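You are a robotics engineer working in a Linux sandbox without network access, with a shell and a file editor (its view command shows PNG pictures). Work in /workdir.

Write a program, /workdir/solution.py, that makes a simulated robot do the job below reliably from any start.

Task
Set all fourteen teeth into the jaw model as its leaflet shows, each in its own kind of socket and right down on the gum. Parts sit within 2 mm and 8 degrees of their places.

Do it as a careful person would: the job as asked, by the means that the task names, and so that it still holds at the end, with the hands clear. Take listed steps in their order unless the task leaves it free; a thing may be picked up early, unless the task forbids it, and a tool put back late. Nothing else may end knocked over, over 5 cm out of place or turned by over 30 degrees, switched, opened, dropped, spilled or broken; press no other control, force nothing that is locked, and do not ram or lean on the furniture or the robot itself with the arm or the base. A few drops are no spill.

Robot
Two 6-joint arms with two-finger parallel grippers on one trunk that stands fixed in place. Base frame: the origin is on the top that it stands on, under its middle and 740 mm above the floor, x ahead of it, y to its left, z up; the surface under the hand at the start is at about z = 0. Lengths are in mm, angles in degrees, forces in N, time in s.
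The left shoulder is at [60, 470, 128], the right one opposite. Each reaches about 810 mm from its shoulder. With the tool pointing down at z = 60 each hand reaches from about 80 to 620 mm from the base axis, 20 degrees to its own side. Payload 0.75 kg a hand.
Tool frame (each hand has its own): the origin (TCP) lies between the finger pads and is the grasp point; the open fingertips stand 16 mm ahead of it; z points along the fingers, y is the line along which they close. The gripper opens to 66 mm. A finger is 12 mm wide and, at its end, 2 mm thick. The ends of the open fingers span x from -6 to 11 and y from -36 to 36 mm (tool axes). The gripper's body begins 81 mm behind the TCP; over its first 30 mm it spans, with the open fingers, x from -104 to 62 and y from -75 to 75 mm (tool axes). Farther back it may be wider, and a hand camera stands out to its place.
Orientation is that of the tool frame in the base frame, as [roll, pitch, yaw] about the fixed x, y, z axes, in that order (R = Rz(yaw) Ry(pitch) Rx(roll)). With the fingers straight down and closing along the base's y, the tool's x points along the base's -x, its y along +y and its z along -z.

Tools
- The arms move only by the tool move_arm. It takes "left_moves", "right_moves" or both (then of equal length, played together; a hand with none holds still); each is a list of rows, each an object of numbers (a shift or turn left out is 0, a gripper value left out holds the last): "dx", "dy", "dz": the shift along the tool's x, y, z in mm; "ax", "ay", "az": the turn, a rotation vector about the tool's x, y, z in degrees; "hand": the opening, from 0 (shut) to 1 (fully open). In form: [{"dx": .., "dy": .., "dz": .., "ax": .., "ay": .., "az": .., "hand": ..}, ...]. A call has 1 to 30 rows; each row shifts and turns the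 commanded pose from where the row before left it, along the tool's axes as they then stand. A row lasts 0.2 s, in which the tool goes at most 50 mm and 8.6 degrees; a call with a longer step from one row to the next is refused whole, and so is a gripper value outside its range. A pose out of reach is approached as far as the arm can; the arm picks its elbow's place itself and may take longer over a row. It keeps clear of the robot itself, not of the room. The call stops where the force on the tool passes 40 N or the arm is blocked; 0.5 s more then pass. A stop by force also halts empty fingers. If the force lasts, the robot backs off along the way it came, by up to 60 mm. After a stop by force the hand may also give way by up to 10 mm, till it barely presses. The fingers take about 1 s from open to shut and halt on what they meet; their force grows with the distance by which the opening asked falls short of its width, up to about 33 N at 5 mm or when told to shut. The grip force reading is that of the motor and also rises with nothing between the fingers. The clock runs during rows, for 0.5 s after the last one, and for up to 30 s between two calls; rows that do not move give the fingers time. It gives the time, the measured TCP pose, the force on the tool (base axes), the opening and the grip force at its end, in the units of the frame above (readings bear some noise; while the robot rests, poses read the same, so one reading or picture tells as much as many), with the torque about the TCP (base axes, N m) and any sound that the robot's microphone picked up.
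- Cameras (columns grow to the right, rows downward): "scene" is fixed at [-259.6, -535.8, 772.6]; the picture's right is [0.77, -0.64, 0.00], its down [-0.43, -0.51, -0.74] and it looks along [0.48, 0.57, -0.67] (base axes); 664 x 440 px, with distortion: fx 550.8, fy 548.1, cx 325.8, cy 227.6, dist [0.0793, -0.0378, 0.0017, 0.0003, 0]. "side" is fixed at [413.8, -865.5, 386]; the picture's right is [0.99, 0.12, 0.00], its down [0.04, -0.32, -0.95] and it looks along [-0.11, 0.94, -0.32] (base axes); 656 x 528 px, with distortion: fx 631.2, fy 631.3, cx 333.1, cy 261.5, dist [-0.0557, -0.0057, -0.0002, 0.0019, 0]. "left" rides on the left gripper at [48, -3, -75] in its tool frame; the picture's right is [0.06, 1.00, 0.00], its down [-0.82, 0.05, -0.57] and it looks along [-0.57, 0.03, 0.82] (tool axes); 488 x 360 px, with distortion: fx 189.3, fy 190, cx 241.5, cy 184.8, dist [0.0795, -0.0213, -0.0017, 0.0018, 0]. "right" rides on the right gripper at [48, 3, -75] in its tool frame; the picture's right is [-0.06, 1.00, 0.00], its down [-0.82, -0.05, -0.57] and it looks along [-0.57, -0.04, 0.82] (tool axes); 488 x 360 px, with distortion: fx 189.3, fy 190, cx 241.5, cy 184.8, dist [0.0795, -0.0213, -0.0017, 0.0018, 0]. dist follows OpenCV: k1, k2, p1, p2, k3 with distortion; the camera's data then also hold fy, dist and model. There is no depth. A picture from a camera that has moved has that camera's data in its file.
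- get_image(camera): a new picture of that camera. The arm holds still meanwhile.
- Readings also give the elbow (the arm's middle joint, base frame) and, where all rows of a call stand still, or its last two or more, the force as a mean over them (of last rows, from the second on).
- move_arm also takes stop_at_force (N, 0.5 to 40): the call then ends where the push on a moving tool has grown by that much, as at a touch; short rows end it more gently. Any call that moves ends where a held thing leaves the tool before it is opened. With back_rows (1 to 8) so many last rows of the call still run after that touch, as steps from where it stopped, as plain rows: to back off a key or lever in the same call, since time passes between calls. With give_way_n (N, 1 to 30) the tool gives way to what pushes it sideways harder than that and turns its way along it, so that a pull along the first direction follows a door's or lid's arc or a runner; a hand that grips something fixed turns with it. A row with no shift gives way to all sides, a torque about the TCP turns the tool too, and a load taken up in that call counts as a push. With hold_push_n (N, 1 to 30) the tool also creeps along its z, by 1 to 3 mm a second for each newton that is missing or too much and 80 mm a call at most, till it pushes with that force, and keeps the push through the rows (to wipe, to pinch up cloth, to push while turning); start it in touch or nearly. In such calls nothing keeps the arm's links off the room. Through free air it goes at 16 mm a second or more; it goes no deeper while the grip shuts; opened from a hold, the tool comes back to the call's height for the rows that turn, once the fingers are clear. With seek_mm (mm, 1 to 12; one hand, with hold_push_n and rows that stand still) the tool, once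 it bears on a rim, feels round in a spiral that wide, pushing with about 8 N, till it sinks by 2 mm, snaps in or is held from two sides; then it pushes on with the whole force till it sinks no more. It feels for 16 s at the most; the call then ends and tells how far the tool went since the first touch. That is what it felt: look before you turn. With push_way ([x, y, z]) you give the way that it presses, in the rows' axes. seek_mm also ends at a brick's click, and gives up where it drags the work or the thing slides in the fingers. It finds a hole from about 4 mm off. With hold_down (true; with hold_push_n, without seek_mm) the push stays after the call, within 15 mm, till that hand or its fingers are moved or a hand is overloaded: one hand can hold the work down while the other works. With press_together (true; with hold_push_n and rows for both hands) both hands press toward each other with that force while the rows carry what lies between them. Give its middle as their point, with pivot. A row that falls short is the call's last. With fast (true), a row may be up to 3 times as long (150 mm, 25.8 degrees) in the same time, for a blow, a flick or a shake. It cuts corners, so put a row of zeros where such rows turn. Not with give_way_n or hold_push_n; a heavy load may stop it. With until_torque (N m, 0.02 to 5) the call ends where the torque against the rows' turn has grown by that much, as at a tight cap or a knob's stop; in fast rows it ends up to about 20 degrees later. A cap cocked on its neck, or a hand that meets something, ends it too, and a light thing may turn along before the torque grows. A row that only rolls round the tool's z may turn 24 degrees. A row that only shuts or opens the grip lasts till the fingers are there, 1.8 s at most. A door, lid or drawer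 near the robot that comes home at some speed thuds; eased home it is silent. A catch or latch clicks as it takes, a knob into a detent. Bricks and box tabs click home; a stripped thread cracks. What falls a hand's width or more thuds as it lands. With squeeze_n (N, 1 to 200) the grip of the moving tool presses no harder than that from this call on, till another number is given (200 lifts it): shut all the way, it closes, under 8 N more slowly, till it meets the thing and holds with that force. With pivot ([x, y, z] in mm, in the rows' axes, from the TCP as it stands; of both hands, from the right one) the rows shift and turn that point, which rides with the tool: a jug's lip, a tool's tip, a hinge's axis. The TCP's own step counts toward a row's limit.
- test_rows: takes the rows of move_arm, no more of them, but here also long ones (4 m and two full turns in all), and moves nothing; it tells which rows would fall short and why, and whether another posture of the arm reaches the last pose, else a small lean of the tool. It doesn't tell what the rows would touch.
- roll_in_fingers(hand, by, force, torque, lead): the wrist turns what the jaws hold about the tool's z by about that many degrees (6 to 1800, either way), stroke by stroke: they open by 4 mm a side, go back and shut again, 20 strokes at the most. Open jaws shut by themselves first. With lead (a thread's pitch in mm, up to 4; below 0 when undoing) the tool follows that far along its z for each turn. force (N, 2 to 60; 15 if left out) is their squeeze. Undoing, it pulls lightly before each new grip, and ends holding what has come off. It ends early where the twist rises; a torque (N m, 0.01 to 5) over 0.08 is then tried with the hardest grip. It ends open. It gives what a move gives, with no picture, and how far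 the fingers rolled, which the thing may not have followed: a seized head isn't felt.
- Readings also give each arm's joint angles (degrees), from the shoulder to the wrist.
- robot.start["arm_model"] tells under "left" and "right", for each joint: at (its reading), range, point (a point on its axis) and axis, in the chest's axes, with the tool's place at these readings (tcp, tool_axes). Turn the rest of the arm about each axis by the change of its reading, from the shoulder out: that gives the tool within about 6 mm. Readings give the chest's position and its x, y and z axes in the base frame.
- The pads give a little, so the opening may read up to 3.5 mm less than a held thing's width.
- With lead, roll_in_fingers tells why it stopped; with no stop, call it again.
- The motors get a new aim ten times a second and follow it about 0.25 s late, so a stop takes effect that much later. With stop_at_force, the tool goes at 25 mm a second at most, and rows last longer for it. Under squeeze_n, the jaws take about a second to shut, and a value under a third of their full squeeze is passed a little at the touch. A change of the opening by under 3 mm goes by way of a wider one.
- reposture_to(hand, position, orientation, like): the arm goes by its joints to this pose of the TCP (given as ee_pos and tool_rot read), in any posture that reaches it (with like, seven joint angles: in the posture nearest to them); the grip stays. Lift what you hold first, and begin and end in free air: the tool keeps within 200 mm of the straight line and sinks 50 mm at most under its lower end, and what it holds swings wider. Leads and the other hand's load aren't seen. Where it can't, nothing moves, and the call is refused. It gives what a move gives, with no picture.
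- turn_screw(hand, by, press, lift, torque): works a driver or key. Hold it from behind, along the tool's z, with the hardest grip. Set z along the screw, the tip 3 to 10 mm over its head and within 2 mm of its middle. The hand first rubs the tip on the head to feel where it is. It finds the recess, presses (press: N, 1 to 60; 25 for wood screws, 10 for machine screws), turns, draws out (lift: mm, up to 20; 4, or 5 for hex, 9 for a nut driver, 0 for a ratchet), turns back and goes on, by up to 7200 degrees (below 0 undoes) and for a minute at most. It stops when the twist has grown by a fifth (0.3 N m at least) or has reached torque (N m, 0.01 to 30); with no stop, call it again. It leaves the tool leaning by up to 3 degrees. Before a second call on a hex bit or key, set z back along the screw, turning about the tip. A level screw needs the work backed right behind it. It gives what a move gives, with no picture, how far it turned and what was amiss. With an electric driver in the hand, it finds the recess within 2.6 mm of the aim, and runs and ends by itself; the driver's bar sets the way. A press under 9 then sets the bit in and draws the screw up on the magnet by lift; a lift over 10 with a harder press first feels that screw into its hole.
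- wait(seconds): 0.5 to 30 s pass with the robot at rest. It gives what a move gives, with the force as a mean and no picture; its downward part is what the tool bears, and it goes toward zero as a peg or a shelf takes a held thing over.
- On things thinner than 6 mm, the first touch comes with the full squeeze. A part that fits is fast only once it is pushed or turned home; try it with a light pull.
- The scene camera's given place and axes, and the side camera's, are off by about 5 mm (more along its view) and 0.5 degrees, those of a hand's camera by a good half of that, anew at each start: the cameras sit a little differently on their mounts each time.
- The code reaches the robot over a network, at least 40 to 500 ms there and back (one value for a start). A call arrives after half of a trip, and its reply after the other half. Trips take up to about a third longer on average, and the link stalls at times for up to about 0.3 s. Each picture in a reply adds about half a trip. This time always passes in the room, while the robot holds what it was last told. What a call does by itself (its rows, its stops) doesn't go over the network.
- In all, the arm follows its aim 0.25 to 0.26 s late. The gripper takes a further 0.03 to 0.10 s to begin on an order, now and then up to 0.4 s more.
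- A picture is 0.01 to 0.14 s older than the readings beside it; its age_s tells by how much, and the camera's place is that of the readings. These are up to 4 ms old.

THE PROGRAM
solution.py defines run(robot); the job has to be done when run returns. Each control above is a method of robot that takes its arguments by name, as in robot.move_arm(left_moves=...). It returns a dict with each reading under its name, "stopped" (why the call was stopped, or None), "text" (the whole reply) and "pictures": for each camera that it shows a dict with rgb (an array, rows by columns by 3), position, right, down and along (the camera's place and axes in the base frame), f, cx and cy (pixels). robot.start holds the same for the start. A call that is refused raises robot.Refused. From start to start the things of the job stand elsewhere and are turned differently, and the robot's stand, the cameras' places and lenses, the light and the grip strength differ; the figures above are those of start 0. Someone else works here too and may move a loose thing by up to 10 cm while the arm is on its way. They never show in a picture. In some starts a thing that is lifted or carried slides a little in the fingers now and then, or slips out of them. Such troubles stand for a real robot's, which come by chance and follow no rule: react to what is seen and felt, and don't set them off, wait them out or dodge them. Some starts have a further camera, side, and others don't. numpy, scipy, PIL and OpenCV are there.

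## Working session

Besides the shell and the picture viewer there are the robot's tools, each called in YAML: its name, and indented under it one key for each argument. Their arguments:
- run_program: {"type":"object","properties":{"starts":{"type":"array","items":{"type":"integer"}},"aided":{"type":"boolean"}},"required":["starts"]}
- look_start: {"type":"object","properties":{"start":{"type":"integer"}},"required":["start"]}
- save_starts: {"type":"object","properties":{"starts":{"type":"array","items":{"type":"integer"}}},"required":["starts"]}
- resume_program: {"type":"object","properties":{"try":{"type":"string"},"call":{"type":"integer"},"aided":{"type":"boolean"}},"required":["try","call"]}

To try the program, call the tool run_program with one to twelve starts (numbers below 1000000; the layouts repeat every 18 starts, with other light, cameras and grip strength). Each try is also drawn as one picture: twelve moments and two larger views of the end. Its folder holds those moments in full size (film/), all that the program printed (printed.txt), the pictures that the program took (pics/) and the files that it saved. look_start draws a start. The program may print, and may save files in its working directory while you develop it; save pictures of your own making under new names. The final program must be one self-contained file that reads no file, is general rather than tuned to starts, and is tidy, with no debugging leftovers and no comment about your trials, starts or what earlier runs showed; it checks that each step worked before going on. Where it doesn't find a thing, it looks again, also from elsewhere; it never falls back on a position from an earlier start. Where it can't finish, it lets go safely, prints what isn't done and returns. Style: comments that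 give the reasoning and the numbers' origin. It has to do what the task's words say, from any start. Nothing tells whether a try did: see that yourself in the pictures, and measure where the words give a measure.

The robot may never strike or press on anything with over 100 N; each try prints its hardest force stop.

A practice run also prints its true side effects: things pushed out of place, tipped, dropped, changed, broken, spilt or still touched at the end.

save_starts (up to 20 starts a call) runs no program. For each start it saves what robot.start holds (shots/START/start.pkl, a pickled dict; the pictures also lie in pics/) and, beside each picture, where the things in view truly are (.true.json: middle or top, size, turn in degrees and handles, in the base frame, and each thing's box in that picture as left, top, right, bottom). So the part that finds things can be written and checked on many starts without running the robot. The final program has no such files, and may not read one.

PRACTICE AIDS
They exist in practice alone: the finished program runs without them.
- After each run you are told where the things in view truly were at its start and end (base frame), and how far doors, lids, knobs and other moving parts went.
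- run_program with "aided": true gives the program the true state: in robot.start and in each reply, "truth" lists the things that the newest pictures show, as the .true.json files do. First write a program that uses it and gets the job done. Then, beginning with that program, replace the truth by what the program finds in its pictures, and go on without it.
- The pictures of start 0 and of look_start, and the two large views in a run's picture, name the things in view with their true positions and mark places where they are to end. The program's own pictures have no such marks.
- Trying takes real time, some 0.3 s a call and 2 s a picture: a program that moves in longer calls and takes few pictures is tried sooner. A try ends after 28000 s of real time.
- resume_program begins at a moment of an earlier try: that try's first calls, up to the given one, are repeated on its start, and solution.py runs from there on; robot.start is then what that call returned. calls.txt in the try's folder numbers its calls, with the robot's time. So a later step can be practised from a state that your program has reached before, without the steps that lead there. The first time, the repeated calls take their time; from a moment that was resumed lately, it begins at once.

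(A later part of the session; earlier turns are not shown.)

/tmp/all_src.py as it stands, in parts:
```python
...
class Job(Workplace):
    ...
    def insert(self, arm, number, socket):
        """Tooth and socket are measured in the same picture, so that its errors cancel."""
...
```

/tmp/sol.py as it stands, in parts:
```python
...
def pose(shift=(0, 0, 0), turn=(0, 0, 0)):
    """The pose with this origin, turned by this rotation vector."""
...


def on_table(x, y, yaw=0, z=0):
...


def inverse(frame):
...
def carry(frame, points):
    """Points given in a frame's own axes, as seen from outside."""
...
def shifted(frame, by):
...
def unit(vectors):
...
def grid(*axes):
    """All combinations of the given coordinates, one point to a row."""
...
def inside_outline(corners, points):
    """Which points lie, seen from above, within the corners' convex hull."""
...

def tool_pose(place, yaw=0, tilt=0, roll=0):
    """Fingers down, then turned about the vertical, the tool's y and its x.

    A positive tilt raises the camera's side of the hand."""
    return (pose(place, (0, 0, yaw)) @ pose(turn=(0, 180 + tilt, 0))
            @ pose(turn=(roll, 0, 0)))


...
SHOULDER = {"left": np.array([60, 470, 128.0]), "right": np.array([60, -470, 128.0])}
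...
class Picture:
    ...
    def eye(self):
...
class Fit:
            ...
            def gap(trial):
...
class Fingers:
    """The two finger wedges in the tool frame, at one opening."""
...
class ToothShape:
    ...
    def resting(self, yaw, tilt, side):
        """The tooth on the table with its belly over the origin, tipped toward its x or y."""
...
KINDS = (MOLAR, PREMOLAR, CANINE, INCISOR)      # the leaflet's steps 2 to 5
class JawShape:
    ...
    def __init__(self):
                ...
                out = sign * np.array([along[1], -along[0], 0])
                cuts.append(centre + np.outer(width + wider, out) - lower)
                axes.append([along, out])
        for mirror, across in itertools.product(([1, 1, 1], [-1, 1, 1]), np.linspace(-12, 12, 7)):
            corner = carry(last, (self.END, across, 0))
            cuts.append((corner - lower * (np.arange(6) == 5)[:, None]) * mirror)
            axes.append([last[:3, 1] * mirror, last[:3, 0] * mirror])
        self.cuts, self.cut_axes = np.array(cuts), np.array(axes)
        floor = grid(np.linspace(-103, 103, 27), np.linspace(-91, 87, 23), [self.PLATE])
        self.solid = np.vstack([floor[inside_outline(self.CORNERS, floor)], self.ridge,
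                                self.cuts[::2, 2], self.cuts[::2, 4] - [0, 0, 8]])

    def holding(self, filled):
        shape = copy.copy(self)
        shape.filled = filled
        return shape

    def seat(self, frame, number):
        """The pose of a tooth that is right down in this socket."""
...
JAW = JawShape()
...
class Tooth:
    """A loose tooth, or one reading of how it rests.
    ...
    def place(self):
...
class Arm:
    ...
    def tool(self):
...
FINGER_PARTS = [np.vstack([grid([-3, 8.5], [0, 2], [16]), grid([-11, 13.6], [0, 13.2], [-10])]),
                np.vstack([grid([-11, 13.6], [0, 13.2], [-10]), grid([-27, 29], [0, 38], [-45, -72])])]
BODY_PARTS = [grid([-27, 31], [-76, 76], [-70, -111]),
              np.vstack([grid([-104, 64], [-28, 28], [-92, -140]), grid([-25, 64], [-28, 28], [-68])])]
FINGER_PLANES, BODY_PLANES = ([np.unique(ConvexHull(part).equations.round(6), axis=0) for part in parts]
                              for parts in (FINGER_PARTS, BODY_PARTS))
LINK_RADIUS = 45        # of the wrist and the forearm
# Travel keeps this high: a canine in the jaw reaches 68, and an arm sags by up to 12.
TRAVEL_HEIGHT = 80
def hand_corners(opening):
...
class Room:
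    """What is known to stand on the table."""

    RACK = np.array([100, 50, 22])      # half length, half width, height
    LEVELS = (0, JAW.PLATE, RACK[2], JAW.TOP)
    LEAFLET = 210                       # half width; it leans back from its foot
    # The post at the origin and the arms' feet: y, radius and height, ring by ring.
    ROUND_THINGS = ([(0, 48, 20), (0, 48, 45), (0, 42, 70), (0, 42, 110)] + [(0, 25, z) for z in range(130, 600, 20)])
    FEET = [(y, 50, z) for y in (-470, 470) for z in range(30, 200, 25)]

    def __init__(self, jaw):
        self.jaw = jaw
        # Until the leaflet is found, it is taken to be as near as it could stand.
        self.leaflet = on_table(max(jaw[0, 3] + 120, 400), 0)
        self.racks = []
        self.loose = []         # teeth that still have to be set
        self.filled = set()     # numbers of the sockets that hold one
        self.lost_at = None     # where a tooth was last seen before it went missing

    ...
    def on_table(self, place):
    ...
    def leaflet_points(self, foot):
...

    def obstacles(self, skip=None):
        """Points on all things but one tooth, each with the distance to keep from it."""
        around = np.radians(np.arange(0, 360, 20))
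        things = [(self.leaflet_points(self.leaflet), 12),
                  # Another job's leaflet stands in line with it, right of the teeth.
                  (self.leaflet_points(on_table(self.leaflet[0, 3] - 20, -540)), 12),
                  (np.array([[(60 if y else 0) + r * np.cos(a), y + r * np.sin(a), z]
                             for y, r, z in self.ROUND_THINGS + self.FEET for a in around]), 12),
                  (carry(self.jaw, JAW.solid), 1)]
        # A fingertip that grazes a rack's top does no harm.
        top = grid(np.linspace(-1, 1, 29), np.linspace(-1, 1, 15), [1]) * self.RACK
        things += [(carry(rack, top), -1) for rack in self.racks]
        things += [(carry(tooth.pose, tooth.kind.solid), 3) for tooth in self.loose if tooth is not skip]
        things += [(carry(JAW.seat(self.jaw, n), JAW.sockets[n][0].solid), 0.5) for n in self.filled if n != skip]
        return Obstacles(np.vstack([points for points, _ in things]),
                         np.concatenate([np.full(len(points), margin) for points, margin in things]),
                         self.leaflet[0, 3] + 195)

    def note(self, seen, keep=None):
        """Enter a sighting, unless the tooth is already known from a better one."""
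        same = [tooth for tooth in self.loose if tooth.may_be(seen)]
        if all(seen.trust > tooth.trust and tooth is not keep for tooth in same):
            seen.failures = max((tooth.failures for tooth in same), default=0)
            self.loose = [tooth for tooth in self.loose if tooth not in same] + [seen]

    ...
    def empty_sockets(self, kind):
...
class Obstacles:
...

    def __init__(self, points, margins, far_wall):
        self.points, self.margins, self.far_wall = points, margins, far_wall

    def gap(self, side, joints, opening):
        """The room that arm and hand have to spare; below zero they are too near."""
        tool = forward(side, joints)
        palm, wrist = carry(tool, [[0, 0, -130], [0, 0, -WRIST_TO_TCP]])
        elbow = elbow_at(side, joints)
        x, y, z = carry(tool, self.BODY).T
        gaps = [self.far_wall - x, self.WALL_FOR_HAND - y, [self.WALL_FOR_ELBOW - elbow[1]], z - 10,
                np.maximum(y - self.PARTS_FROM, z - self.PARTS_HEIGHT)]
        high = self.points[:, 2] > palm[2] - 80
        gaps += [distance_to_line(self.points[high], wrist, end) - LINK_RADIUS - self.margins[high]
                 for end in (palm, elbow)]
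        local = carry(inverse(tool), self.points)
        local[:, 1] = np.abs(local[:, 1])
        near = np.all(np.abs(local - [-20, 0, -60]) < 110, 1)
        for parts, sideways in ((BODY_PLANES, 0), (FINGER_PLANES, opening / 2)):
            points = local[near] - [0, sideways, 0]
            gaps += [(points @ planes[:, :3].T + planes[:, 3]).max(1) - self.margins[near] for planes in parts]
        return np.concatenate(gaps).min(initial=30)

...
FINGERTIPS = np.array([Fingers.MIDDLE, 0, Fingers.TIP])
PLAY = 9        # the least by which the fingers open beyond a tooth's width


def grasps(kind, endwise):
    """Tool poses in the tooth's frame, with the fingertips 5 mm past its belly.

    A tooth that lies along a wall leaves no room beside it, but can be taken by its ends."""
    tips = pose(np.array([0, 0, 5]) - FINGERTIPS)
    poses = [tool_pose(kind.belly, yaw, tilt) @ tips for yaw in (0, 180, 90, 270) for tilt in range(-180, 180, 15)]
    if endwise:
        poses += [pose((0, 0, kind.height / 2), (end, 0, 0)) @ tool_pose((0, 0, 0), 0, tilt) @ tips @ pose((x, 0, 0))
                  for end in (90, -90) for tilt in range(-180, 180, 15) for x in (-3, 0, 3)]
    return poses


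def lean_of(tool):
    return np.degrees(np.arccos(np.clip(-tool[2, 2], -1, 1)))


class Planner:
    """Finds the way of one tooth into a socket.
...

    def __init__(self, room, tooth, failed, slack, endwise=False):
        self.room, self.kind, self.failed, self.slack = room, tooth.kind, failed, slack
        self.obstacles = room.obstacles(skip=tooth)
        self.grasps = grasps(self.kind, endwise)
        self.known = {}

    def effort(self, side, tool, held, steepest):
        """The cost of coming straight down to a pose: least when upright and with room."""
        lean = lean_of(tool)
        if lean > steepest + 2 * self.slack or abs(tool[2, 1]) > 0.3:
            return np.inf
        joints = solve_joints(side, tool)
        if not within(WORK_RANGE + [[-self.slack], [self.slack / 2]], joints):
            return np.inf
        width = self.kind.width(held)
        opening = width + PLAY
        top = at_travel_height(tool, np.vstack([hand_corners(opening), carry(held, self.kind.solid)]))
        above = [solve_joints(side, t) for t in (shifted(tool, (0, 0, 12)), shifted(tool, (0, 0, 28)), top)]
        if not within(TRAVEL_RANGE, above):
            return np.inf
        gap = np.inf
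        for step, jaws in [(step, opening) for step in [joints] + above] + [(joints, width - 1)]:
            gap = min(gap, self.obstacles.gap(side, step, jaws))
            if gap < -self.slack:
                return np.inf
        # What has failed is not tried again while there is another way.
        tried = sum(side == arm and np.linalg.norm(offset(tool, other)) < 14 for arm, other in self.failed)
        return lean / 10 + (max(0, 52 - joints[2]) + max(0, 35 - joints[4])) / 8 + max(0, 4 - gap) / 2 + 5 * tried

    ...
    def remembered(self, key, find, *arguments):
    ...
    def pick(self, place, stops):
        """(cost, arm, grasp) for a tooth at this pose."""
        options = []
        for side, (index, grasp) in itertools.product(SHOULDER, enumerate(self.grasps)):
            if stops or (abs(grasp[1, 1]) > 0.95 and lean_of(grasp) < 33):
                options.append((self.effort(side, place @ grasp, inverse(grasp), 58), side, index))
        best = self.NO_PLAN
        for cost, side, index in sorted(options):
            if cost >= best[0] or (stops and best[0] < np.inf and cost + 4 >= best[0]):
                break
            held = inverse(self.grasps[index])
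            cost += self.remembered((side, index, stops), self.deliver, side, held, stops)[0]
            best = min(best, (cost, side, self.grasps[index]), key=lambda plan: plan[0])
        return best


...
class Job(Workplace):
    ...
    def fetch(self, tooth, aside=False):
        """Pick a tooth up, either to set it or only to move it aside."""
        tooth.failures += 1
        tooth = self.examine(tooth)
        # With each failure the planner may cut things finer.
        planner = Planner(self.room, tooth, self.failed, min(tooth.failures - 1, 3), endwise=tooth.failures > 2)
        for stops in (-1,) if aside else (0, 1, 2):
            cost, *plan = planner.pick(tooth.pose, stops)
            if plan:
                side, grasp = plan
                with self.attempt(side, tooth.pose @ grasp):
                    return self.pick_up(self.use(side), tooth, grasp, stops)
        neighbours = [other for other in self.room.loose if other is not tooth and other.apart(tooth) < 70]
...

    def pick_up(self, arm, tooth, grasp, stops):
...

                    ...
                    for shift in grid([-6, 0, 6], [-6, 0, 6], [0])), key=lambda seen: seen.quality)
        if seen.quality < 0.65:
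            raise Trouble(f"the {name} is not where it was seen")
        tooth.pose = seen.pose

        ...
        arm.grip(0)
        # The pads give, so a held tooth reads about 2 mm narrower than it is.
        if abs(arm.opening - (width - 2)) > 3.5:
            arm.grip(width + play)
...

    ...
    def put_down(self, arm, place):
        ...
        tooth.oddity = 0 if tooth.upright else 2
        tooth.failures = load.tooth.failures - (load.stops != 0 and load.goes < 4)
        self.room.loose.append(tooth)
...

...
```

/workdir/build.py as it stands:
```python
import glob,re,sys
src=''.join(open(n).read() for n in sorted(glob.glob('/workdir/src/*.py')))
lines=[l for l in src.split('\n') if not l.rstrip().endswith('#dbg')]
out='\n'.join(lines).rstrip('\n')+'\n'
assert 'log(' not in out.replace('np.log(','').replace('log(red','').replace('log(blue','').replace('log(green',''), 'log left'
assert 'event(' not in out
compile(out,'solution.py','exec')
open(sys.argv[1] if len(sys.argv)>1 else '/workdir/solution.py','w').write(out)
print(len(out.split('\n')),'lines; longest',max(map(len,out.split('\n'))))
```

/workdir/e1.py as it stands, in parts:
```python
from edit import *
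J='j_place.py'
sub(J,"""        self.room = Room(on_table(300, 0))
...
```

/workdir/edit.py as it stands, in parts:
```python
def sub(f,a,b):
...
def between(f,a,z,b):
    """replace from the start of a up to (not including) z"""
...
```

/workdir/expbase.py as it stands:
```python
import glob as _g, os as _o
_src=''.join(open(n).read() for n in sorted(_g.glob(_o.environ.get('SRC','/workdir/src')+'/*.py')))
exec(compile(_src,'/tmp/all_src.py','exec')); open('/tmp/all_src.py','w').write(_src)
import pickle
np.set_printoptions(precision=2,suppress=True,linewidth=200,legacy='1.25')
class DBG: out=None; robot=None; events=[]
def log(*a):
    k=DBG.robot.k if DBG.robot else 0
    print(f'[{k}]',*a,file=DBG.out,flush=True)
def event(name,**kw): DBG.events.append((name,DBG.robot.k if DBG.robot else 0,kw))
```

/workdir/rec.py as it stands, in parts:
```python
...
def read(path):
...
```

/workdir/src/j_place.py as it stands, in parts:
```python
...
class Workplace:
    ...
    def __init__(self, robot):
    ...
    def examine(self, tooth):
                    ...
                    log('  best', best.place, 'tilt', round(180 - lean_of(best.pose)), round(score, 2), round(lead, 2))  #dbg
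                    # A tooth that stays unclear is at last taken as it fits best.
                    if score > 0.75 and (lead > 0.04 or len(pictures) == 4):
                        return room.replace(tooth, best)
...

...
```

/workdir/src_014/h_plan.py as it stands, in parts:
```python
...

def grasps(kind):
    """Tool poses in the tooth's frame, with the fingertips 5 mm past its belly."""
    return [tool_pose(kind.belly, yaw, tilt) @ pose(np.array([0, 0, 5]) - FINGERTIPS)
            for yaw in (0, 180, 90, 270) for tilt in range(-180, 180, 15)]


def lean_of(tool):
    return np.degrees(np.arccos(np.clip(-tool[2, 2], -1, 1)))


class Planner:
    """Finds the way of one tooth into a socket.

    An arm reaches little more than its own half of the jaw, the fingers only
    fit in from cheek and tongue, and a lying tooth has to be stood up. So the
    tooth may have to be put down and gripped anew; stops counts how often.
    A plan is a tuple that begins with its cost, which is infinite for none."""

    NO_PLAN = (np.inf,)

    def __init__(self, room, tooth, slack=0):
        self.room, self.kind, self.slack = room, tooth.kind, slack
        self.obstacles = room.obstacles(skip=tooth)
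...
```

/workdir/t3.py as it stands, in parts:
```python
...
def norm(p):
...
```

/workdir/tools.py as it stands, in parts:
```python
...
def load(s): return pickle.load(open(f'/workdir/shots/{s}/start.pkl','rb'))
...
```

```bash
cd /workdir; sed -n 63,135p runs/017_start27/log.txt | cut -c1-170; python - <<'EOF'
import sys; sys.path.insert(0,'/workdir')
import rec,numpy as np
R=rec.read(f'/workdir/runs/017_start27/rec.pkl'); last=None
for kk in range(110,420):
    r=R[kk][2]
    if isinstance(r,dict) and r.get('truth'):
        T=r['truth']; T=T['things'] if isinstance(T,dict) else T
        x=[(t['centre'],t['yaw'],t['tilt']) for t in T if t['tilt']>20 and t['name']=='molar tooth']
        if x and x!=last: print(kk,x); last=x
EOF
```

```text
[109] DROP molar [ 412.93 -106.3   112.88]
[112] PRINT Trying again: the molar has slipped out of the fingers.
[115]  jaw 0.96 187 [ 0.8   0.   -0.91 -0.28  0.28  0.35] [0.14 0.43 0.43]
[115]  inspect right 12 {10: [inf], 11: [inf], 12: [inf]}
[119]  search molar [411.9   10.19  12.18] 0.84
[119]  search molar [435.06  78.18  23.89] 0.94
[119]  search premolar [441.43 -45.61  25.48] 0.86
[119]  search canine [443.78   7.37  23.95] 0.95
[119]  search incisor [170.94  19.05  24.23] 0.92
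[119]  search molar [412.44  10.22  12.37] 0.86
[119]  search molar [435.95  78.57  23.82] 0.92
[119]  search premolar [443.4  -45.13  24.07] 0.94
[119]  search canine [444.14   7.54  24.23] 0.96
[119]  search incisor [171.33  20.23  24.35] 0.91
[119] == molar [433.22  75.06  23.45] t 215.3
[123]  examine left [433.22  75.06  23.45] (array([433.58,  74.68,  24.97]), 0.96, 'tilt', 0) others 3
[123]  plan 0 0.0 left lean 0
[127]  hover 0.94 [-1.52 -0.3   0.54] [ 0.08  0.14 -1.36]
[129]  grip [-0.45 -1.44 -0.13] 27.0 29.4
[131]  inhand 0.86 [-0.43  0.07  0.78  0.51  0.51 -0.17]
[131]  deliver 0 1.3 11 [-71.61  15.11  37.  ]
[133]  inhand 0.96 [ 0.17  0.01  0.11 -0.04 -0.26  0.1 ]
[133]  jaw 0.94 133 [ 0.88 -0.4   0.37 -0.34 -0.   -0.09] [0.1  0.08 0.32]
[135]  inhand 0.94 [ 0.19  0.28  0.22  0.47 -0.25 -0.11]
[135]  jaw 0.9 111 [-0.66  1.5   0.1   0.12 -0.12  0.12] [0.09 0.07 0.24]
[136]   rehearse [-0.36 -0.75  4.52 -0.02 -0.09 -0.24]
[137]   push [-0.93  0.02 -6.11  0.2   0.2  -0.44] [-0.8  0.7  2.5]
[138]   home [ -0.54  -0.11 -17.61   0.19   0.1   -0.35] [ 1.  -2.1  8. ]
[142]  jaw 0.92 214 [ 0.26 -0.67 -0.37 -0.29  0.02 -0.08] [0.09 0.06 0.27]
[142]   confirm 11 -2.261671369717458
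[142] == molar [153.92 -34.52  23.01] t 255.1
[145]  examine right [153.92 -34.52  23.01] (array([149.37, -33.59,  24.  ]), 0.96, 'tilt', 0) others 2
[145]  plan 0 0.0 right lean 0
[149]  hover 0.96 [ 2.32 -3.06  1.91] [-0.02 -0.56  0.56]
[151]  grip [ 1.77 -0.55  0.04] 27.4 29.4
[153]  inhand 0.91 [ 0.05  0.61  0.98  1.81 -0.03 -0.72]
[153]  deliver 0 1.0 12 [75.85 46.69 37.  ]
[155]  inhand 0.88 [-0.17  0.68  0.35  1.26  0.22  1.33]
[155]  jaw 0.93 98 [ 0.8  -0.6  -0.2   0.12  0.15 -0.1 ] [0.18 0.1  0.41]
[157]  inhand 0.89 [-0.2   0.27  0.19  0.55  0.24  0.42]
[157]  jaw 0.92 108 [-0.14 -0.15  0.24 -0.05 -0.11 -0.04] [0.17 0.1  0.29]
[158]   rehearse [ 0.27 -0.65  5.4  -0.18  0.1  -0.26]
[159]   push [ 1.19 -0.44 -8.31  0.23 -0.19 -0.34] [-3.  -5.7  0.2]
[160]   home [  0.68  -0.84 -17.88   0.42  -0.08  -0.33] [-1.6 -3.4  8. ]
[164]  jaw 0.92 170 [-0.12  0.25 -0.12  0.11  0.13 -0.18] [0.24 0.1  0.37]
[164]   confirm 12 -2.734726078177168
[164] == molar [412.44  10.22  12.37] t 298.6
[168]  examine left [412.44  10.22  12.37] (array([407.44,  11.35,  17.46]), 0.82, 'tilt', 78) others 3
[170]  examine left [412.44  10.22  12.37] (array([411.  ,   7.77,  12.68]), 0.8, 'tilt', 71) others 3
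[170]   best [409.76   6.94  13.21] tilt 72 0.75 0.09
[170] PRINT Trying again: no grip fits the molar at [410.   7.  13.].
[170] == molar [409.76   6.94  13.21] t 313.0
[172]  examine left [409.76   6.94  13.21] (array([412.08,   8.52,  12.66]), 0.8, 'tilt', 71) others 3
[174]  examine left [409.76   6.94  13.21] (array([407.75,  11.4 ,  17.06]), 0.83, 'tilt', 78) others 3
[174]   best [408.19  11.4   16.56] tilt 75 0.74 0.06
[176]  examine left [409.76   6.94  13.21] (array([408.9 ,   7.45,  13.18]), 0.86, 'tilt', 72) others 3
[176]   best [408.93   7.5   13.31] tilt 74 0.78 0.09
[178]  examine left [444.14   7.54  24.23] (array([441.35,   3.85,  24.84]), 0.93, 'tilt', 0) others 3
[178]  plan -1 3.0 left lean 15
[182]  hover 0.91 [0.03 1.34 1.52] [-0.24  0.07 -0.81]
[184]  grip [-0.84 -1.59  2.5 ] 19.0 20.8
[186]  inhand 0.89 [-0.35 -0.18 -0.19 -0.17 -0.75 -0.77]
[186]  deliver -1 1.6 None [110. -15.   0.]
[188]  inhand 0.94 [-0.08 -0.08 -0.06 -0.11  0.21  0.38]
[190]  put down [-1.12 -3.3   1.95 -0.34  0.25  0.29] [-0.4  1.5  8.8]
[193] == molar [408.93   7.5   13.31] t 353.5
[196]  examine left [408.93   7.5   13.31] (array([408.87,   4.33,  11.48]), 0.82, 'tilt', 72) others 2
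[198]  examine left [408.93   7.5   13.31] (array([407.53,   9.52,  16.06]), 0.77, 'tilt', 70) others 2
[198]   best [408.77   3.68  10.64] tilt 71 0.74 0.02
[200]  examine left [408.93   7.5   13.31] (array([412.6 ,   9.15,  11.74]), 0.83, 'tilt', 71) others 2
[200]   best [408.77   3.68  10.64] tilt 71 0.76 0.11
[204]  examine right [441.72 -43.38  24.37] (array([442.11, -44.39,  24.89]), 0.95, 'tilt', 0) others 2
[204]  plan -1 3.0 right lean 15
110 [([413.0, 15.0, 13.0], -24.0, 73)]
111 [([413.0, 18.0, 13.0], -22.0, 71)]
```

```bash
cd /workdir; cat > e2.py <<'EOF'
from edit import *
H='h_plan.py'
between(H,"def grasps(kind, endwise):","def lean_of(tool):",'''def grasps(kind):
    """Tool poses in the tooth's frame, with the fingertips DEPTH past its belly."""
    tips = pose(np.array([0, 0, DEPTH]) - FINGERTIPS)
    return [tool_pose(kind.belly, yaw, tilt) @ tips for yaw in (0, 180, 90, 270) for tilt in range(-180, 180, 15)]


def rough_grasps(tooth):
    """Grips that only serve to get a lying tooth out of a tight place.

    Along a wall there is no room beside it, but it can be taken by its ends, or
    with the very tips of the fingers."""
    heading, poses = np.degrees(np.arctan2(tooth.pose[1, 2], tooth.pose[0, 2])), []
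    across = itertools.product((0, 180), (-4, 0, 4), (DEPTH, 2, -1))
    endwise = itertools.product((80, 90, 100, 260, 270, 280), (-3, 0, 3), (DEPTH,))
    for (yaw, x, depth), tilt in itertools.product([*across, *endwise], range(-45, 46, 15)):
        grasp = inverse(tooth.pose) @ tool_pose(tooth.place, heading + yaw, tilt)
        y = carry(inverse(grasp), tooth.kind.solid)[:, 1]
        poses.append(grasp @ pose(np.array([x, (y.min() + y.max()) / 2, depth]) - FINGERTIPS))
    return poses


''')
sub(H,"PLAY = 9        # the least by which the fingers open beyond a tooth's width\n","PLAY = 9        # the least by which the fingers open beyond a tooth's width\nDEPTH = 5       # by which their tips pass its belly\n")
sub(H,"""    def __init__(self, room, tooth, failed, slack, endwise=False):
        self.room, self.kind, self.failed, self.slack = room, tooth.kind, failed, slack
        self.obstacles = room.obstacles(skip=tooth)
        self.grasps = grasps(self.kind, endwise)
""","""    def __init__(self, room, tooth, failed, slack):
        self.room, self.tooth, self.kind = room, tooth, tooth.kind
        self.failed, self.slack = failed, slack
        self.obstacles = room.obstacles(skip=tooth)
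        self.grasps = grasps(self.kind)
""")
sub(H,"abs(tool[2, 1]) > 0.3:","abs(tool[2, 1]) > 0.33:")
between(H,"        options = []\n        for side, (index, grasp)",None,'''        usable = self.grasps + (rough_grasps(self.tooth) if stops < 0 and not self.tooth.upright else [])
        options = []
        for side, (index, grasp) in itertools.product(SHOULDER, enumerate(usable)):
            if stops or (abs(grasp[1, 1]) > 0.95 and lean_of(grasp) < 33):
                shallow = carry(inverse(grasp), self.kind.belly)[2] + DEPTH - Fingers.TIP
                cost = self.effort(side, place @ grasp, inverse(grasp), 58)
                options.append((cost + (index >= len(self.grasps)) * (1 + shallow / 2), side, index))
        best = self.NO_PLAN
        for cost, side, index in sorted(options):
            if cost >= best[0] or (stops and best[0] < np.inf and cost + 4 >= best[0]):
                break
            cost += self.remembered((side, index, stops), self.deliver, side, inverse(usable[index]), stops)[0]
            best = min(best, (cost, side, usable[index]), key=lambda plan: plan[0])
        return best


''')
K='k_job.py'
sub(K,"""        planner = Planner(self.room, tooth, self.failed, min(tooth.failures - 1, 3), endwise=tooth.failures > 2)
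        for stops in (-1,) if aside else (0, 1, 2):
""","""        planner = Planner(self.room, tooth, self.failed, min(tooth.failures - 1, 3))
        ways = [] if aside else [0, 1, 2]
        if aside or not tooth.upright:
            # A lying tooth that cannot be had where it is, is first taken into the open.
            ways.insert(3 if tooth.failures % 3 else 0, -1)
        for stops in ways:
""")
sub(K,"        if seen.quality < 0.65:\n","        if seen.quality < min(0.65, tooth.quality - 0.1):\n")
sub(K,"""        # The pads give, so a held tooth reads about 2 mm narrower than it is.
        if abs(arm.opening - (width - 2)) > 3.5:""","""        # The pads give, so a held tooth reads about 2 mm narrower than it is. In a rough grip it may turn.
        if abs(arm.opening - (width - 2)) > (3.5 if stops >= 0 else 7):""")
sub(K,"(load.stops != 0 and load.goes < 4)","(load.stops > 0 and load.goes < 4)")
J='j_place.py'
sub(J,"""                    # A tooth that stays unclear is at last taken as it fits best.
                    if score > 0.75 and (lead > 0.04 or len(pictures) == 4):""","""                    # A tooth that stays unclear, as one half hidden does, is at last taken as it fits best.
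                    if score > max(0.58, 0.8 - 0.05 * tooth.failures) and (lead > 0.04 or len(pictures) == 4):""")
G='g_room.py'
between(G,"    def obstacles(self, skip=None):","    def note(self, seen, keep=None):",'''    def obstacles(self, skip=None):
        """Points on all things but one tooth, each with the distance to keep from it."""
        # Another job's leaflet stands in line with this one, right of the teeth.
        feet = [self.leaflet, on_table(self.leaflet[0, 3] - 20, -540)]
        things = [(self.leaflet_points(foot), 12) for foot in feet] + [(STAND, 12)]
        things += [(carry(self.jaw, JAW.solid), 1)]
        things += [(carry(tooth.pose, tooth.kind.solid), 3) for tooth in self.loose if tooth is not skip]
        things += [(carry(JAW.seat(self.jaw, n), JAW.sockets[n][0].solid), 0.5) for n in self.filled if n != skip]
        # A fingertip that grazes a rack's top does no harm.
        slabs = [(carry(rack, grid([-1, 1], [-1, 1], [1]) * self.RACK), -1) for rack in self.racks]
        return Obstacles(things, slabs + [(carry(self.jaw, JAW.CORNERS), 0.5)], self.leaflet[0, 3] + 195)

''')
between(G,"    # The post at the origin and the arms' feet","\n    def __init__(self, jaw):","")
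sub(G,"""# Travel keeps this high""","""# The robot's own stand, ring by ring: the post at the origin and the arms' feet.
STAND = np.vstack([carry(on_table(x, y, yaw), grid([radius], [0], heights)) for x, y, radius, heights in (
    (0, 0, 48, [20, 45]), (0, 0, 42, [70, 110]), (0, 0, 25, np.arange(130, 600, 20)),
    (60, 470, 50, np.arange(30, 200, 25)), (60, -470, 50, np.arange(30, 200, 25))) for yaw in range(0, 360, 20)])
# Travel keeps this high""")
between(G,"    def __init__(self, points, margins, far_wall):","    def gap(self, side, joints, opening):",'''    def __init__(self, things, slabs, far_wall):
        """Things are given by points, slabs by the corners of their flat tops; both with a margin."""
        self.far_wall, self.slabs = far_wall, []
        for corners, margin in slabs:
            ring = corners[ConvexHull(corners[:, :2]).vertices]
            things = things + [(np.linspace(a, b, int(np.linalg.norm(b - a) / 5)), margin)
                               for a, b in zip(ring, np.roll(ring, 1, 0))]
            self.slabs.append(planes_of(np.vstack([corners, corners - [0, 0, 100]])) - [0, 0, 0, margin])
        self.points = np.vstack([points for points, _ in things])
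        self.margins = np.concatenate([np.full(len(points), margin) for points, margin in things])

''')
sub(G,"""        local = carry(inverse(tool), self.points)
""","""        corners = carry(tool, hand_corners(opening))
        gaps += [outside_by(planes, corners) for planes in self.slabs]
        local = carry(inverse(tool), self.points)
""")
sub(G,"gaps += [(points @ planes[:, :3].T + planes[:, 3]).max(1) - self.margins[near] for planes in parts]","gaps += [outside_by(planes, points) - self.margins[near] for planes in parts]")
sub(G,"""FINGER_PLANES, BODY_PLANES = ([np.unique(ConvexHull(part).equations.round(6), axis=0) for part in parts]
                              for parts in (FINGER_PARTS, BODY_PARTS))
""","""FINGER_PLANES = [planes_of(part) for part in FINGER_PARTS]
BODY_PLANES = [planes_of(part) for part in BODY_PARTS]
""")
sub('a_head.py',"def tool_pose(place,",'''def planes_of(corners):
    """The faces of the corners' convex hull: outward normal and offset, one to a row."""
    return np.unique(ConvexHull(corners).equations.round(6), axis=0)


def outside_by(planes, points):
    """About how far each point lies outside a convex body; below zero it is inside."""
    return (points @ planes[:, :3].T + planes[:, 3]).max(1)


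def tool_pose(place,''')
C='c_shapes.py'
between(C,"        floor = grid(np.linspace(-103, 103, 27)","\n    def holding(self, filled):",'''        self.solid = np.vstack([self.ridge, self.cuts[:, 2], self.cuts[::2, 4] - [0, 0, 8]])
''')
EOF
PYTHONPATH=/workdir python e2.py; python build.py /tmp/sol.py
cat > t25.py <<'EOF'
from expbase import *
import time,sys
rng=np.random.default_rng(int(sys.argv[1]))
def pen(room,t,level):
    """least clearance of the tooth from everything"""
    P=carry(t.pose,t.kind.points); ob=room.obstacles()
    d=[outside_by(pl,P).min()+m+(1 if level>0 and abs(level-h)<1 else 0)*5 for pl,m,h in zip(ob.slabs,(-1,-1,.5),(22,22,16.3))]
    gum=carry(room.jaw,np.vstack([JAW.cuts[:,i] for i in (0,2,4)]+[JAW.ridge]+[JAW.cuts[:,4]+f*(JAW.cuts[:,5]-JAW.cuts[:,4]) for f in (.25,.5,.75,1)]+[carry(JAW.seat(np.eye(4),n),JAW.sockets[n][0].solid) for n in room.filled]))
    d.append(outside_by(planes_of(P),gum).min())
    return min(d)
res={}
for trial in range(int(sys.argv[2])):
    room=Room(on_table(305,10,-90)); room.leaflet=on_table(520,10); room.racks=[on_table(310,-185,-90),on_table(310,205,-90)]
    ki=rng.integers(4); kind=KINDS[ki]
    room.filled={n for n,(k,_) in enumerate(JAW.sockets) if KINDS.index(k)<ki or (k is kind and rng.random()<.5)}
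    if not room.empty_sockets(kind): continue
    tilt,side=kind.rests[rng.integers(2)]; rest=kind.resting(rng.uniform(0,360),tilt,side)
    while True:
        xy=np.array([305,10])+rng.uniform(-140,140,2); loc=carry(inverse(room.jaw),[*xy,0])
        level=JAW.PLATE if inside_outline(JAW.CORNERS,loc) else 0
        t=Tooth(kind,shifted(rest,(*xy,level)),1)
        if pen(room,t,level)>0: break
    way=np.r_[unit(rng.normal(size=2)),0]
    for i in range(30):
        t2=Tooth(kind,shifted(t.pose,way),1); loc=carry(inverse(room.jaw),t2.place)
        if pen(room,t2,level)<0 or (level and not inside_outline(JAW.CORNERS,loc)): break
        t=t2
    room.loose=[t]; t0=time.time(); out=None
    for slack in (0,1,3):
        pl=Planner(room,t,[],slack)
        for stops in (1,2,-1):
            c,*p=pl.pick(t.pose,stops)
            if p: out=(slack,stops); break
        if out: break
    res[out]=res.get(out,0)+1
    if out is None or out[0]>0: print(kind.name,tilt,side,carry(inverse(room.jaw),t.place),(inverse(room.jaw)@t.pose)[:3,2],round(pen(room,t,level),1),out,round(time.time()-t0,1),flush=True)
print(res)
EOF
(timeout 500 python t25.py 1 70 > /tmp/o1 &  timeout 500 python t25.py 2 70 > /tmp/o2; wait); cat /tmp/o1 /tmp/o2
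```

```text
2024 lines; longest 120
{(0, 2): 32, (0, 1): 23, (0, -1): 7}
incisor 91 90 [-118.96   75.14    8.48] [ 0.43 -0.9  -0.02] 0.3 (1, -1) 1.1
premolar 86 90 [-22.25 -23.55  28.2 ] [-0.95  0.3   0.07] 0.1 (3, -1) 1.5
{(0, 1): 24, (0, 2): 28, (0, -1): 15, (1, -1): 1, (3, -1): 1}
```

```bash
cd /workdir; cp -r src src_019; cp drop_solution.py solution.py
```

```text
(no output)
```

run_program:
  starts: [100,206,23,27,31,212]
  aided: true

```text
start 100: the program ran to its end; ended at 1218 s after 683 calls; force stops 0; side effects: none; picture: runs/021_start100/film.png
truly, at the start (base frame, mm): jaw model base middle [305.0, 16.0, 19.0], turned -96.0 degrees; incisor tooth middle [460.0, -40.0, 7.0], turned 99.0 degrees; incisor tooth middle [166.0, -247.0, 23.0], turned -73.0 degrees; canine tooth middle [268.0, -285.0, 25.0], turned -8.0 degrees; premolar tooth middle [282.0, 339.0, 21.0], turned -34.0 degrees; premolar tooth middle [442.0, 345.0, 21.0], turned 71.0 degrees; molar tooth middle [452.0, 218.0, 21.0], turned 113.0 degrees; molar tooth middle [336.0, 341.0, 21.0], turned 44.0 degrees; incisor tooth middle [164.0, 107.0, 23.0], turned -124.0 degrees; incisor tooth middle [447.0, 268.0, 23.0], turned 74.0 degrees; canine tooth middle [123.0, -22.0, 25.0], turned 47.0 degrees; premolar tooth middle [102.0, -200.0, 21.0], turned 44.0 degrees; premolar tooth middle [467.0, 148.0, 21.0], turned 41.0 degrees; molar tooth middle [451.0, -94.0, 13.0], turned -159.0 degrees; molar tooth middle [463.0, 40.0, 21.0], turned 12.0 degrees; tooth rack middle [361.0, -179.0, 11.0], turned -83.0 degrees
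truly, at the end (base frame, mm): jaw model base middle [305.0, 16.0, 19.0], turned -96.0 degrees; incisor tooth middle [241.0, 14.0, 42.0], turned -85.0 degrees; incisor tooth middle [243.0, 31.0, 42.0], turned -106.0 degrees; canine tooth middle [256.0, -19.0, 44.0], turned -50.0 degrees; premolar tooth middle [282.0, 72.0, 40.0], turned 26.0 degrees; premolar tooth middle [269.0, -39.0, 46.0], turned -27.0 degrees; molar tooth middle [361.0, 87.0, 40.0], turned 178.0 degrees; molar tooth middle [329.0, 86.0, 40.0], turned -172.0 degrees; incisor tooth middle [251.0, 47.0, 42.0], turned 54.0 degrees; incisor tooth middle [246.0, -3.0, 42.0], turned -66.0 degrees; canine tooth middle [264.0, 61.0, 44.0], turned -139.0 degrees; premolar tooth middle [290.0, -46.0, 40.0], turned -27.0 degrees; premolar tooth middle [303.0, 80.0, 40.0], turned -164.0 degrees; molar tooth middle [315.0, -57.0, 40.0], turned -18.0 degrees; molar tooth middle [346.0, -64.0, 40.0], turned -9.0 degrees; cooling fan middle [245.0, -405.0, 30.0], turned 0.0 degrees
calls 683 cpu 74 misses 0 troubles 6
Trying again: the premolar has slipped out of the fingers.
Trying again: the premolar has slipped out of the fingers.
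Trying again: the premolar has slipped out of the fingers.
Trying again: the premolar at [252. -44.  42.] is gone.
Trying again: the premolar has slipped out of the fingers.
All fourteen teeth are set.

start 206: the program ran to its end; ended at 840 s after 495 calls; force stops 0; side effects: none; picture: runs/021_start206/film.png
truly, at the start (base frame, mm): jaw model base middle [310.0, 24.0, 19.0], turned -89.0 degrees; incisor tooth middle [467.0, -141.0, 23.0], turned 131.0 degrees; incisor tooth middle [241.0, -306.0, 23.0], turned -78.0 degrees; canine tooth middle [59.0, -136.0, 25.0], turned 25.0 degrees; premolar tooth middle [453.0, -58.0, 21.0], turned -65.0 degrees; premolar tooth middle [448.0, 114.0, 21.0], turned 27.0 degrees; molar tooth middle [127.0, 187.0, 21.0], turned -82.0 degrees; molar tooth middle [85.0, 133.0, 21.0], turned 92.0 degrees; incisor tooth middle [131.0, -172.0, 23.0], turned 131.0 degrees; incisor tooth middle [365.0, 347.0, 23.0], turned 53.0 degrees; canine tooth middle [171.0, -78.0, 25.0], turned 179.0 degrees; premolar tooth middle [237.0, -166.0, 21.0], turned -65.0 degrees; premolar tooth middle [465.0, 62.0, 21.0], turned -148.0 degrees; molar tooth middle [167.0, 128.0, 21.0], turned -148.0 degrees; molar tooth middle [483.0, 328.0, 21.0], turned 71.0 degrees; tooth rack middle [321.0, -194.0, 11.0], turned -67.0 degrees
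truly, at the end (base frame, mm): jaw model base middle [310.0, 24.0, 19.0], turned -89.0 degrees; incisor tooth middle [253.0, 48.0, 42.0], turned -118.0 degrees; incisor tooth middle [247.0, 14.0, 42.0], turned 102.0 degrees; canine tooth middle [266.0, -17.0, 44.0], turned 137.0 degrees; premolar tooth middle [281.0, 77.0, 40.0], turned 33.0 degrees; premolar tooth middle [300.0, 87.0, 40.0], turned -157.0 degrees; molar tooth middle [357.0, 101.0, 40.0], turned -175.0 degrees; molar tooth middle [325.0, 96.0, 40.0], turned -166.0 degrees; incisor tooth middle [254.0, -3.0, 42.0], turned 120.0 degrees; incisor tooth middle [247.0, 31.0, 42.0], turned -99.0 degrees; canine tooth middle [264.0, 64.0, 44.0], turned -134.0 degrees; premolar tooth middle [283.0, -30.0, 40.0], turned 150.0 degrees; premolar tooth middle [303.0, -40.0, 40.0], turned 159.0 degrees; molar tooth middle [329.0, -47.0, 40.0], turned -10.0 degrees; molar tooth middle [361.0, -50.0, 40.0], turned -1.0 degrees; cooling fan middle [245.0, -405.0, 30.0], turned 0.0 degrees
calls 495 cpu 48 misses 0 troubles 3
Trying again: the molar has slipped out of the fingers.
Trying again: the molar has slipped out of the fingers.
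All fourteen teeth are set.

start 23: the program ran to its end; ended at 791 s after 462 calls; force stops 0; side effects: none; picture: runs/021_start23/film.png
truly, at the start (base frame, mm): jaw model base middle [303.0, 10.0, 19.0], turned -90.0 degrees; incisor tooth middle [345.0, -332.0, 23.0], turned 115.0 degrees; incisor tooth middle [119.0, -66.0, 23.0], turned 24.0 degrees; canine tooth middle [146.0, 57.0, 25.0], turned 121.0 degrees; premolar tooth middle [138.0, 153.0, 21.0], turned 107.0 degrees; premolar tooth middle [471.0, 172.0, 21.0], turned 129.0 degrees; molar tooth middle [455.0, 245.0, 21.0], turned -70.0 degrees; molar tooth middle [454.0, -40.0, 21.0], turned 157.0 degrees; incisor tooth middle [444.0, -104.0, 23.0], turned 80.0 degrees; incisor tooth middle [367.0, 377.0, 23.0], turned 75.0 degrees; canine tooth middle [182.0, -97.0, 25.0], turned -151.0 degrees; premolar tooth middle [326.0, -291.0, 21.0], turned 162.0 degrees; premolar tooth middle [449.0, 40.0, 21.0], turned -178.0 degrees; molar tooth middle [413.0, -283.0, 21.0], turned 66.0 degrees; molar tooth middle [447.0, 110.0, 21.0], turned 119.0 degrees; tooth rack middle [310.0, -190.0, 11.0], turned -90.0 degrees
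truly, at the end (base frame, mm): jaw model base middle [303.0, 10.0, 19.0], turned -90.0 degrees; incisor tooth middle [240.0, 1.0, 42.0], turned 101.0 degrees; incisor tooth middle [246.0, 35.0, 42.0], turned 61.0 degrees; canine tooth middle [258.0, -31.0, 44.0], turned -45.0 degrees; premolar tooth middle [275.0, 64.0, 40.0], turned 33.0 degrees; premolar tooth middle [295.0, 73.0, 40.0], turned -158.0 degrees; molar tooth middle [351.0, -66.0, 40.0], turned -3.0 degrees; molar tooth middle [320.0, 82.0, 40.0], turned -168.0 degrees; incisor tooth middle [246.0, -16.0, 42.0], turned 119.0 degrees; incisor tooth middle [240.0, 19.0, 42.0], turned 79.0 degrees; canine tooth middle [258.0, 51.0, 44.0], turned 44.0 degrees; premolar tooth middle [275.0, -43.0, 40.0], turned 147.0 degrees; premolar tooth middle [294.0, -53.0, 40.0], turned 159.0 degrees; molar tooth middle [320.0, -61.0, 40.0], turned 167.0 degrees; molar tooth middle [351.0, 86.0, 40.0], turned 2.0 degrees; cooling fan middle [245.0, -405.0, 30.0], turned 0.0 degrees
calls 462 cpu 39 misses 0 troubles 3
Trying again: the molar has slipped out of the fingers.
Trying again: the jaw is not where it was.
All fourteen teeth are set.

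start 27: the program ran to its end; ended at 1180 s after 642 calls; force stops 0; side effects: none; picture: runs/021_start27/film.png
truly, at the start (base frame, mm): jaw model base middle [303.0, 22.0, 19.0], turned -90.0 degrees; incisor tooth middle [172.0, 19.0, 23.0], turned -64.0 degrees; incisor tooth middle [462.0, -275.0, 23.0], turned 54.0 degrees; canine tooth middle [265.0, -328.0, 25.0], turned -108.0 degrees; premolar tooth middle [148.0, 147.0, 21.0], turned 115.0 degrees; premolar tooth middle [441.0, -43.0, 21.0], turned -120.0 degrees; molar tooth middle [433.0, 79.0, 21.0], turned -152.0 degrees; molar tooth middle [151.0, -35.0, 21.0], turned -164.0 degrees; incisor tooth middle [274.0, -283.0, 23.0], turned 64.0 degrees; incisor tooth middle [458.0, 198.0, 23.0], turned -76.0 degrees; canine tooth middle [442.0, 9.0, 25.0], turned 147.0 degrees; premolar tooth middle [109.0, -187.0, 21.0], turned 98.0 degrees; premolar tooth middle [276.0, 324.0, 21.0], turned 77.0 degrees; molar tooth middle [445.0, -123.0, 21.0], turned 163.0 degrees; molar tooth middle [178.0, 333.0, 21.0], turned 115.0 degrees; tooth rack middle [310.0, -190.0, 11.0], turned -90.0 degrees
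truly, at the end (base frame, mm): jaw model base middle [303.0, 22.0, 19.0], turned -90.0 degrees; incisor tooth middle [246.0, -4.0, 42.0], turned 120.0 degrees; incisor tooth middle [240.0, 31.0, 42.0], turned 79.0 degrees; canine tooth middle [257.0, -18.0, 44.0], turned 135.0 degrees; premolar tooth middle [294.0, 85.0, 40.0], turned 21.0 degrees; premolar tooth middle [275.0, 76.0, 40.0], turned -148.0 degrees; molar tooth middle [351.0, -54.0, 40.0], turned -3.0 degrees; molar tooth middle [352.0, 98.0, 40.0], turned 3.0 degrees; incisor tooth middle [240.0, 13.0, 42.0], turned -79.0 degrees; incisor tooth middle [246.0, 48.0, 42.0], turned 60.0 degrees; canine tooth middle [258.0, 63.0, 44.0], turned -138.0 degrees; premolar tooth middle [294.0, -41.0, 40.0], turned -21.0 degrees; premolar tooth middle [275.0, -32.0, 40.0], turned -32.0 degrees; molar tooth middle [319.0, -50.0, 40.0], turned 166.0 degrees; molar tooth middle [320.0, 94.0, 40.0], turned -168.0 degrees; cooling fan middle [245.0, -405.0, 30.0], turned 0.0 degrees
calls 642 cpu 61 misses 0 troubles 5
Trying again: the molar has slipped out of the fingers.
Trying again: the molar has slipped out of the fingers.
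Trying again: the premolar has slipped out of the fingers.
Trying again: the premolar has slipped out of the fingers.
All fourteen teeth are set.

start 31: the program ran to its end; ended at 1312 s after 729 calls; force stops 0; side effects: none; picture: runs/021_start31/film.png
truly, at the start (base frame, mm): jaw model base middle [304.0, 5.0, 19.0], turned -87.0 degrees; incisor tooth middle [418.0, -274.0, 23.0], turned 57.0 degrees; incisor tooth middle [165.0, -47.0, 23.0], turned 112.0 degrees; canine tooth middle [443.0, 28.0, 25.0], turned -90.0 degrees; premolar tooth middle [442.0, 151.0, 21.0], turned 165.0 degrees; premolar tooth middle [474.0, -22.0, 21.0], turned -108.0 degrees; molar tooth middle [146.0, 116.0, 21.0], turned -173.0 degrees; molar tooth middle [57.0, 105.0, 21.0], turned -115.0 degrees; incisor tooth middle [182.0, -211.0, 23.0], turned 8.0 degrees; incisor tooth middle [442.0, 85.0, 23.0], turned -164.0 degrees; canine tooth middle [123.0, -27.0, 25.0], turned 136.0 degrees; premolar tooth middle [146.0, -256.0, 21.0], turned 104.0 degrees; premolar tooth middle [346.0, 304.0, 21.0], turned 131.0 degrees; molar tooth middle [104.0, -156.0, 21.0], turned -100.0 degrees; molar tooth middle [153.0, 52.0, 21.0], turned 64.0 degrees; tooth rack middle [310.0, 210.0, 11.0], turned -90.0 degrees
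truly, at the end (base frame, mm): jaw model base middle [304.0, 5.0, 19.0], turned -87.0 degrees; incisor tooth middle [242.0, -7.0, 42.0], turned -76.0 degrees; incisor tooth middle [246.0, 27.0, 42.0], turned 63.0 degrees; canine tooth middle [257.0, 44.0, 44.0], turned -133.0 degrees; premolar tooth middle [293.0, 68.0, 40.0], turned -155.0 degrees; premolar tooth middle [279.0, -51.0, 40.0], turned 151.0 degrees; molar tooth middle [317.0, 78.0, 40.0], turned 16.0 degrees; molar tooth middle [349.0, 83.0, 40.0], turned -175.0 degrees; incisor tooth middle [241.0, 11.0, 42.0], turned 82.0 degrees; incisor tooth middle [249.0, -23.0, 42.0], turned -57.0 degrees; canine tooth middle [262.0, -38.0, 44.0], turned 138.0 degrees; premolar tooth middle [299.0, -59.0, 40.0], turned -19.0 degrees; premolar tooth middle [273.0, 57.0, 40.0], turned -145.0 degrees; molar tooth middle [325.0, -65.0, 40.0], turned 170.0 degrees; molar tooth middle [356.0, -68.0, 40.0], turned 180.0 degrees; cooling fan middle [245.0, -405.0, 30.0], turned 0.0 degrees
calls 729 cpu 74 misses 1 troubles 5
Trying again: the premolar has slipped out of the fingers.
Trying again: the premolar has slipped out of the fingers.
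Trying again: the premolar has slipped out of the fingers.
Trying again: the canine has slipped out of the fingers.
All fourteen teeth are set.

start 212: the program ran to its end; ended at 1280 s after 702 calls; force stops 0; side effects: none; picture: runs/021_start212/film.png
truly, at the start (base frame, mm): jaw model base middle [170.0, 60.0, 19.0], turned -80.0 degrees; incisor tooth middle [363.0, 7.0, 23.0], turned -84.0 degrees; incisor tooth middle [416.0, 41.0, 23.0], turned 23.0 degrees; canine tooth middle [335.0, 122.0, 25.0], turned -11.0 degrees; premolar tooth middle [505.0, 372.0, 21.0], turned 172.0 degrees; premolar tooth middle [454.0, 108.0, 21.0], turned -5.0 degrees; molar tooth middle [384.0, 367.0, 21.0], turned -29.0 degrees; molar tooth middle [215.0, 395.0, 21.0], turned 17.0 degrees; incisor tooth middle [192.0, -202.0, 23.0], turned -110.0 degrees; incisor tooth middle [445.0, -12.0, 23.0], turned 172.0 degrees; canine tooth middle [363.0, -46.0, 25.0], turned -43.0 degrees; premolar tooth middle [307.0, 55.0, 21.0], turned -172.0 degrees; premolar tooth middle [351.0, 187.0, 21.0], turned -159.0 degrees; molar tooth middle [341.0, -254.0, 21.0], turned 47.0 degrees; molar tooth middle [507.0, 291.0, 21.0], turned 95.0 degrees; tooth rack middle [310.0, -140.0, 11.0], turned -90.0 degrees
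truly, at the end (base frame, mm): jaw model base middle [170.0, 60.0, 19.0], turned -80.0 degrees; incisor tooth middle [109.0, 75.0, 42.0], turned -109.0 degrees; incisor tooth middle [106.0, 58.0, 42.0], turned 90.0 degrees; canine tooth middle [118.0, 93.0, 44.0], turned 56.0 degrees; premolar tooth middle [152.0, 3.0, 40.0], turned 159.0 degrees; premolar tooth middle [173.0, -4.0, 40.0], turned -11.0 degrees; molar tooth middle [199.0, -7.0, 40.0], turned 176.0 degrees; molar tooth middle [231.0, -5.0, 40.0], turned 8.0 degrees; incisor tooth middle [109.0, 40.0, 42.0], turned -68.0 degrees; incisor tooth middle [118.0, 25.0, 42.0], turned -50.0 degrees; canine tooth middle [133.0, 12.0, 44.0], turned -34.0 degrees; premolar tooth middle [149.0, 121.0, 40.0], turned 33.0 degrees; premolar tooth middle [132.0, 108.0, 40.0], turned -138.0 degrees; molar tooth middle [204.0, 144.0, 40.0], turned 13.0 degrees; molar tooth middle [173.0, 134.0, 40.0], turned 23.0 degrees; cooling fan middle [245.0, -355.0, 30.0], turned 0.0 degrees
calls 702 cpu 92 misses 0 troubles 7
Trying again: the molar has slipped out of the fingers.
Trying again: the premolar has slipped out of the fingers.
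Trying again: the canine has slipped out of the fingers.
Trying again: the jaw is not where it was.
Trying again: the canine has slipped out of the fingers.
All fourteen teeth are set.
```

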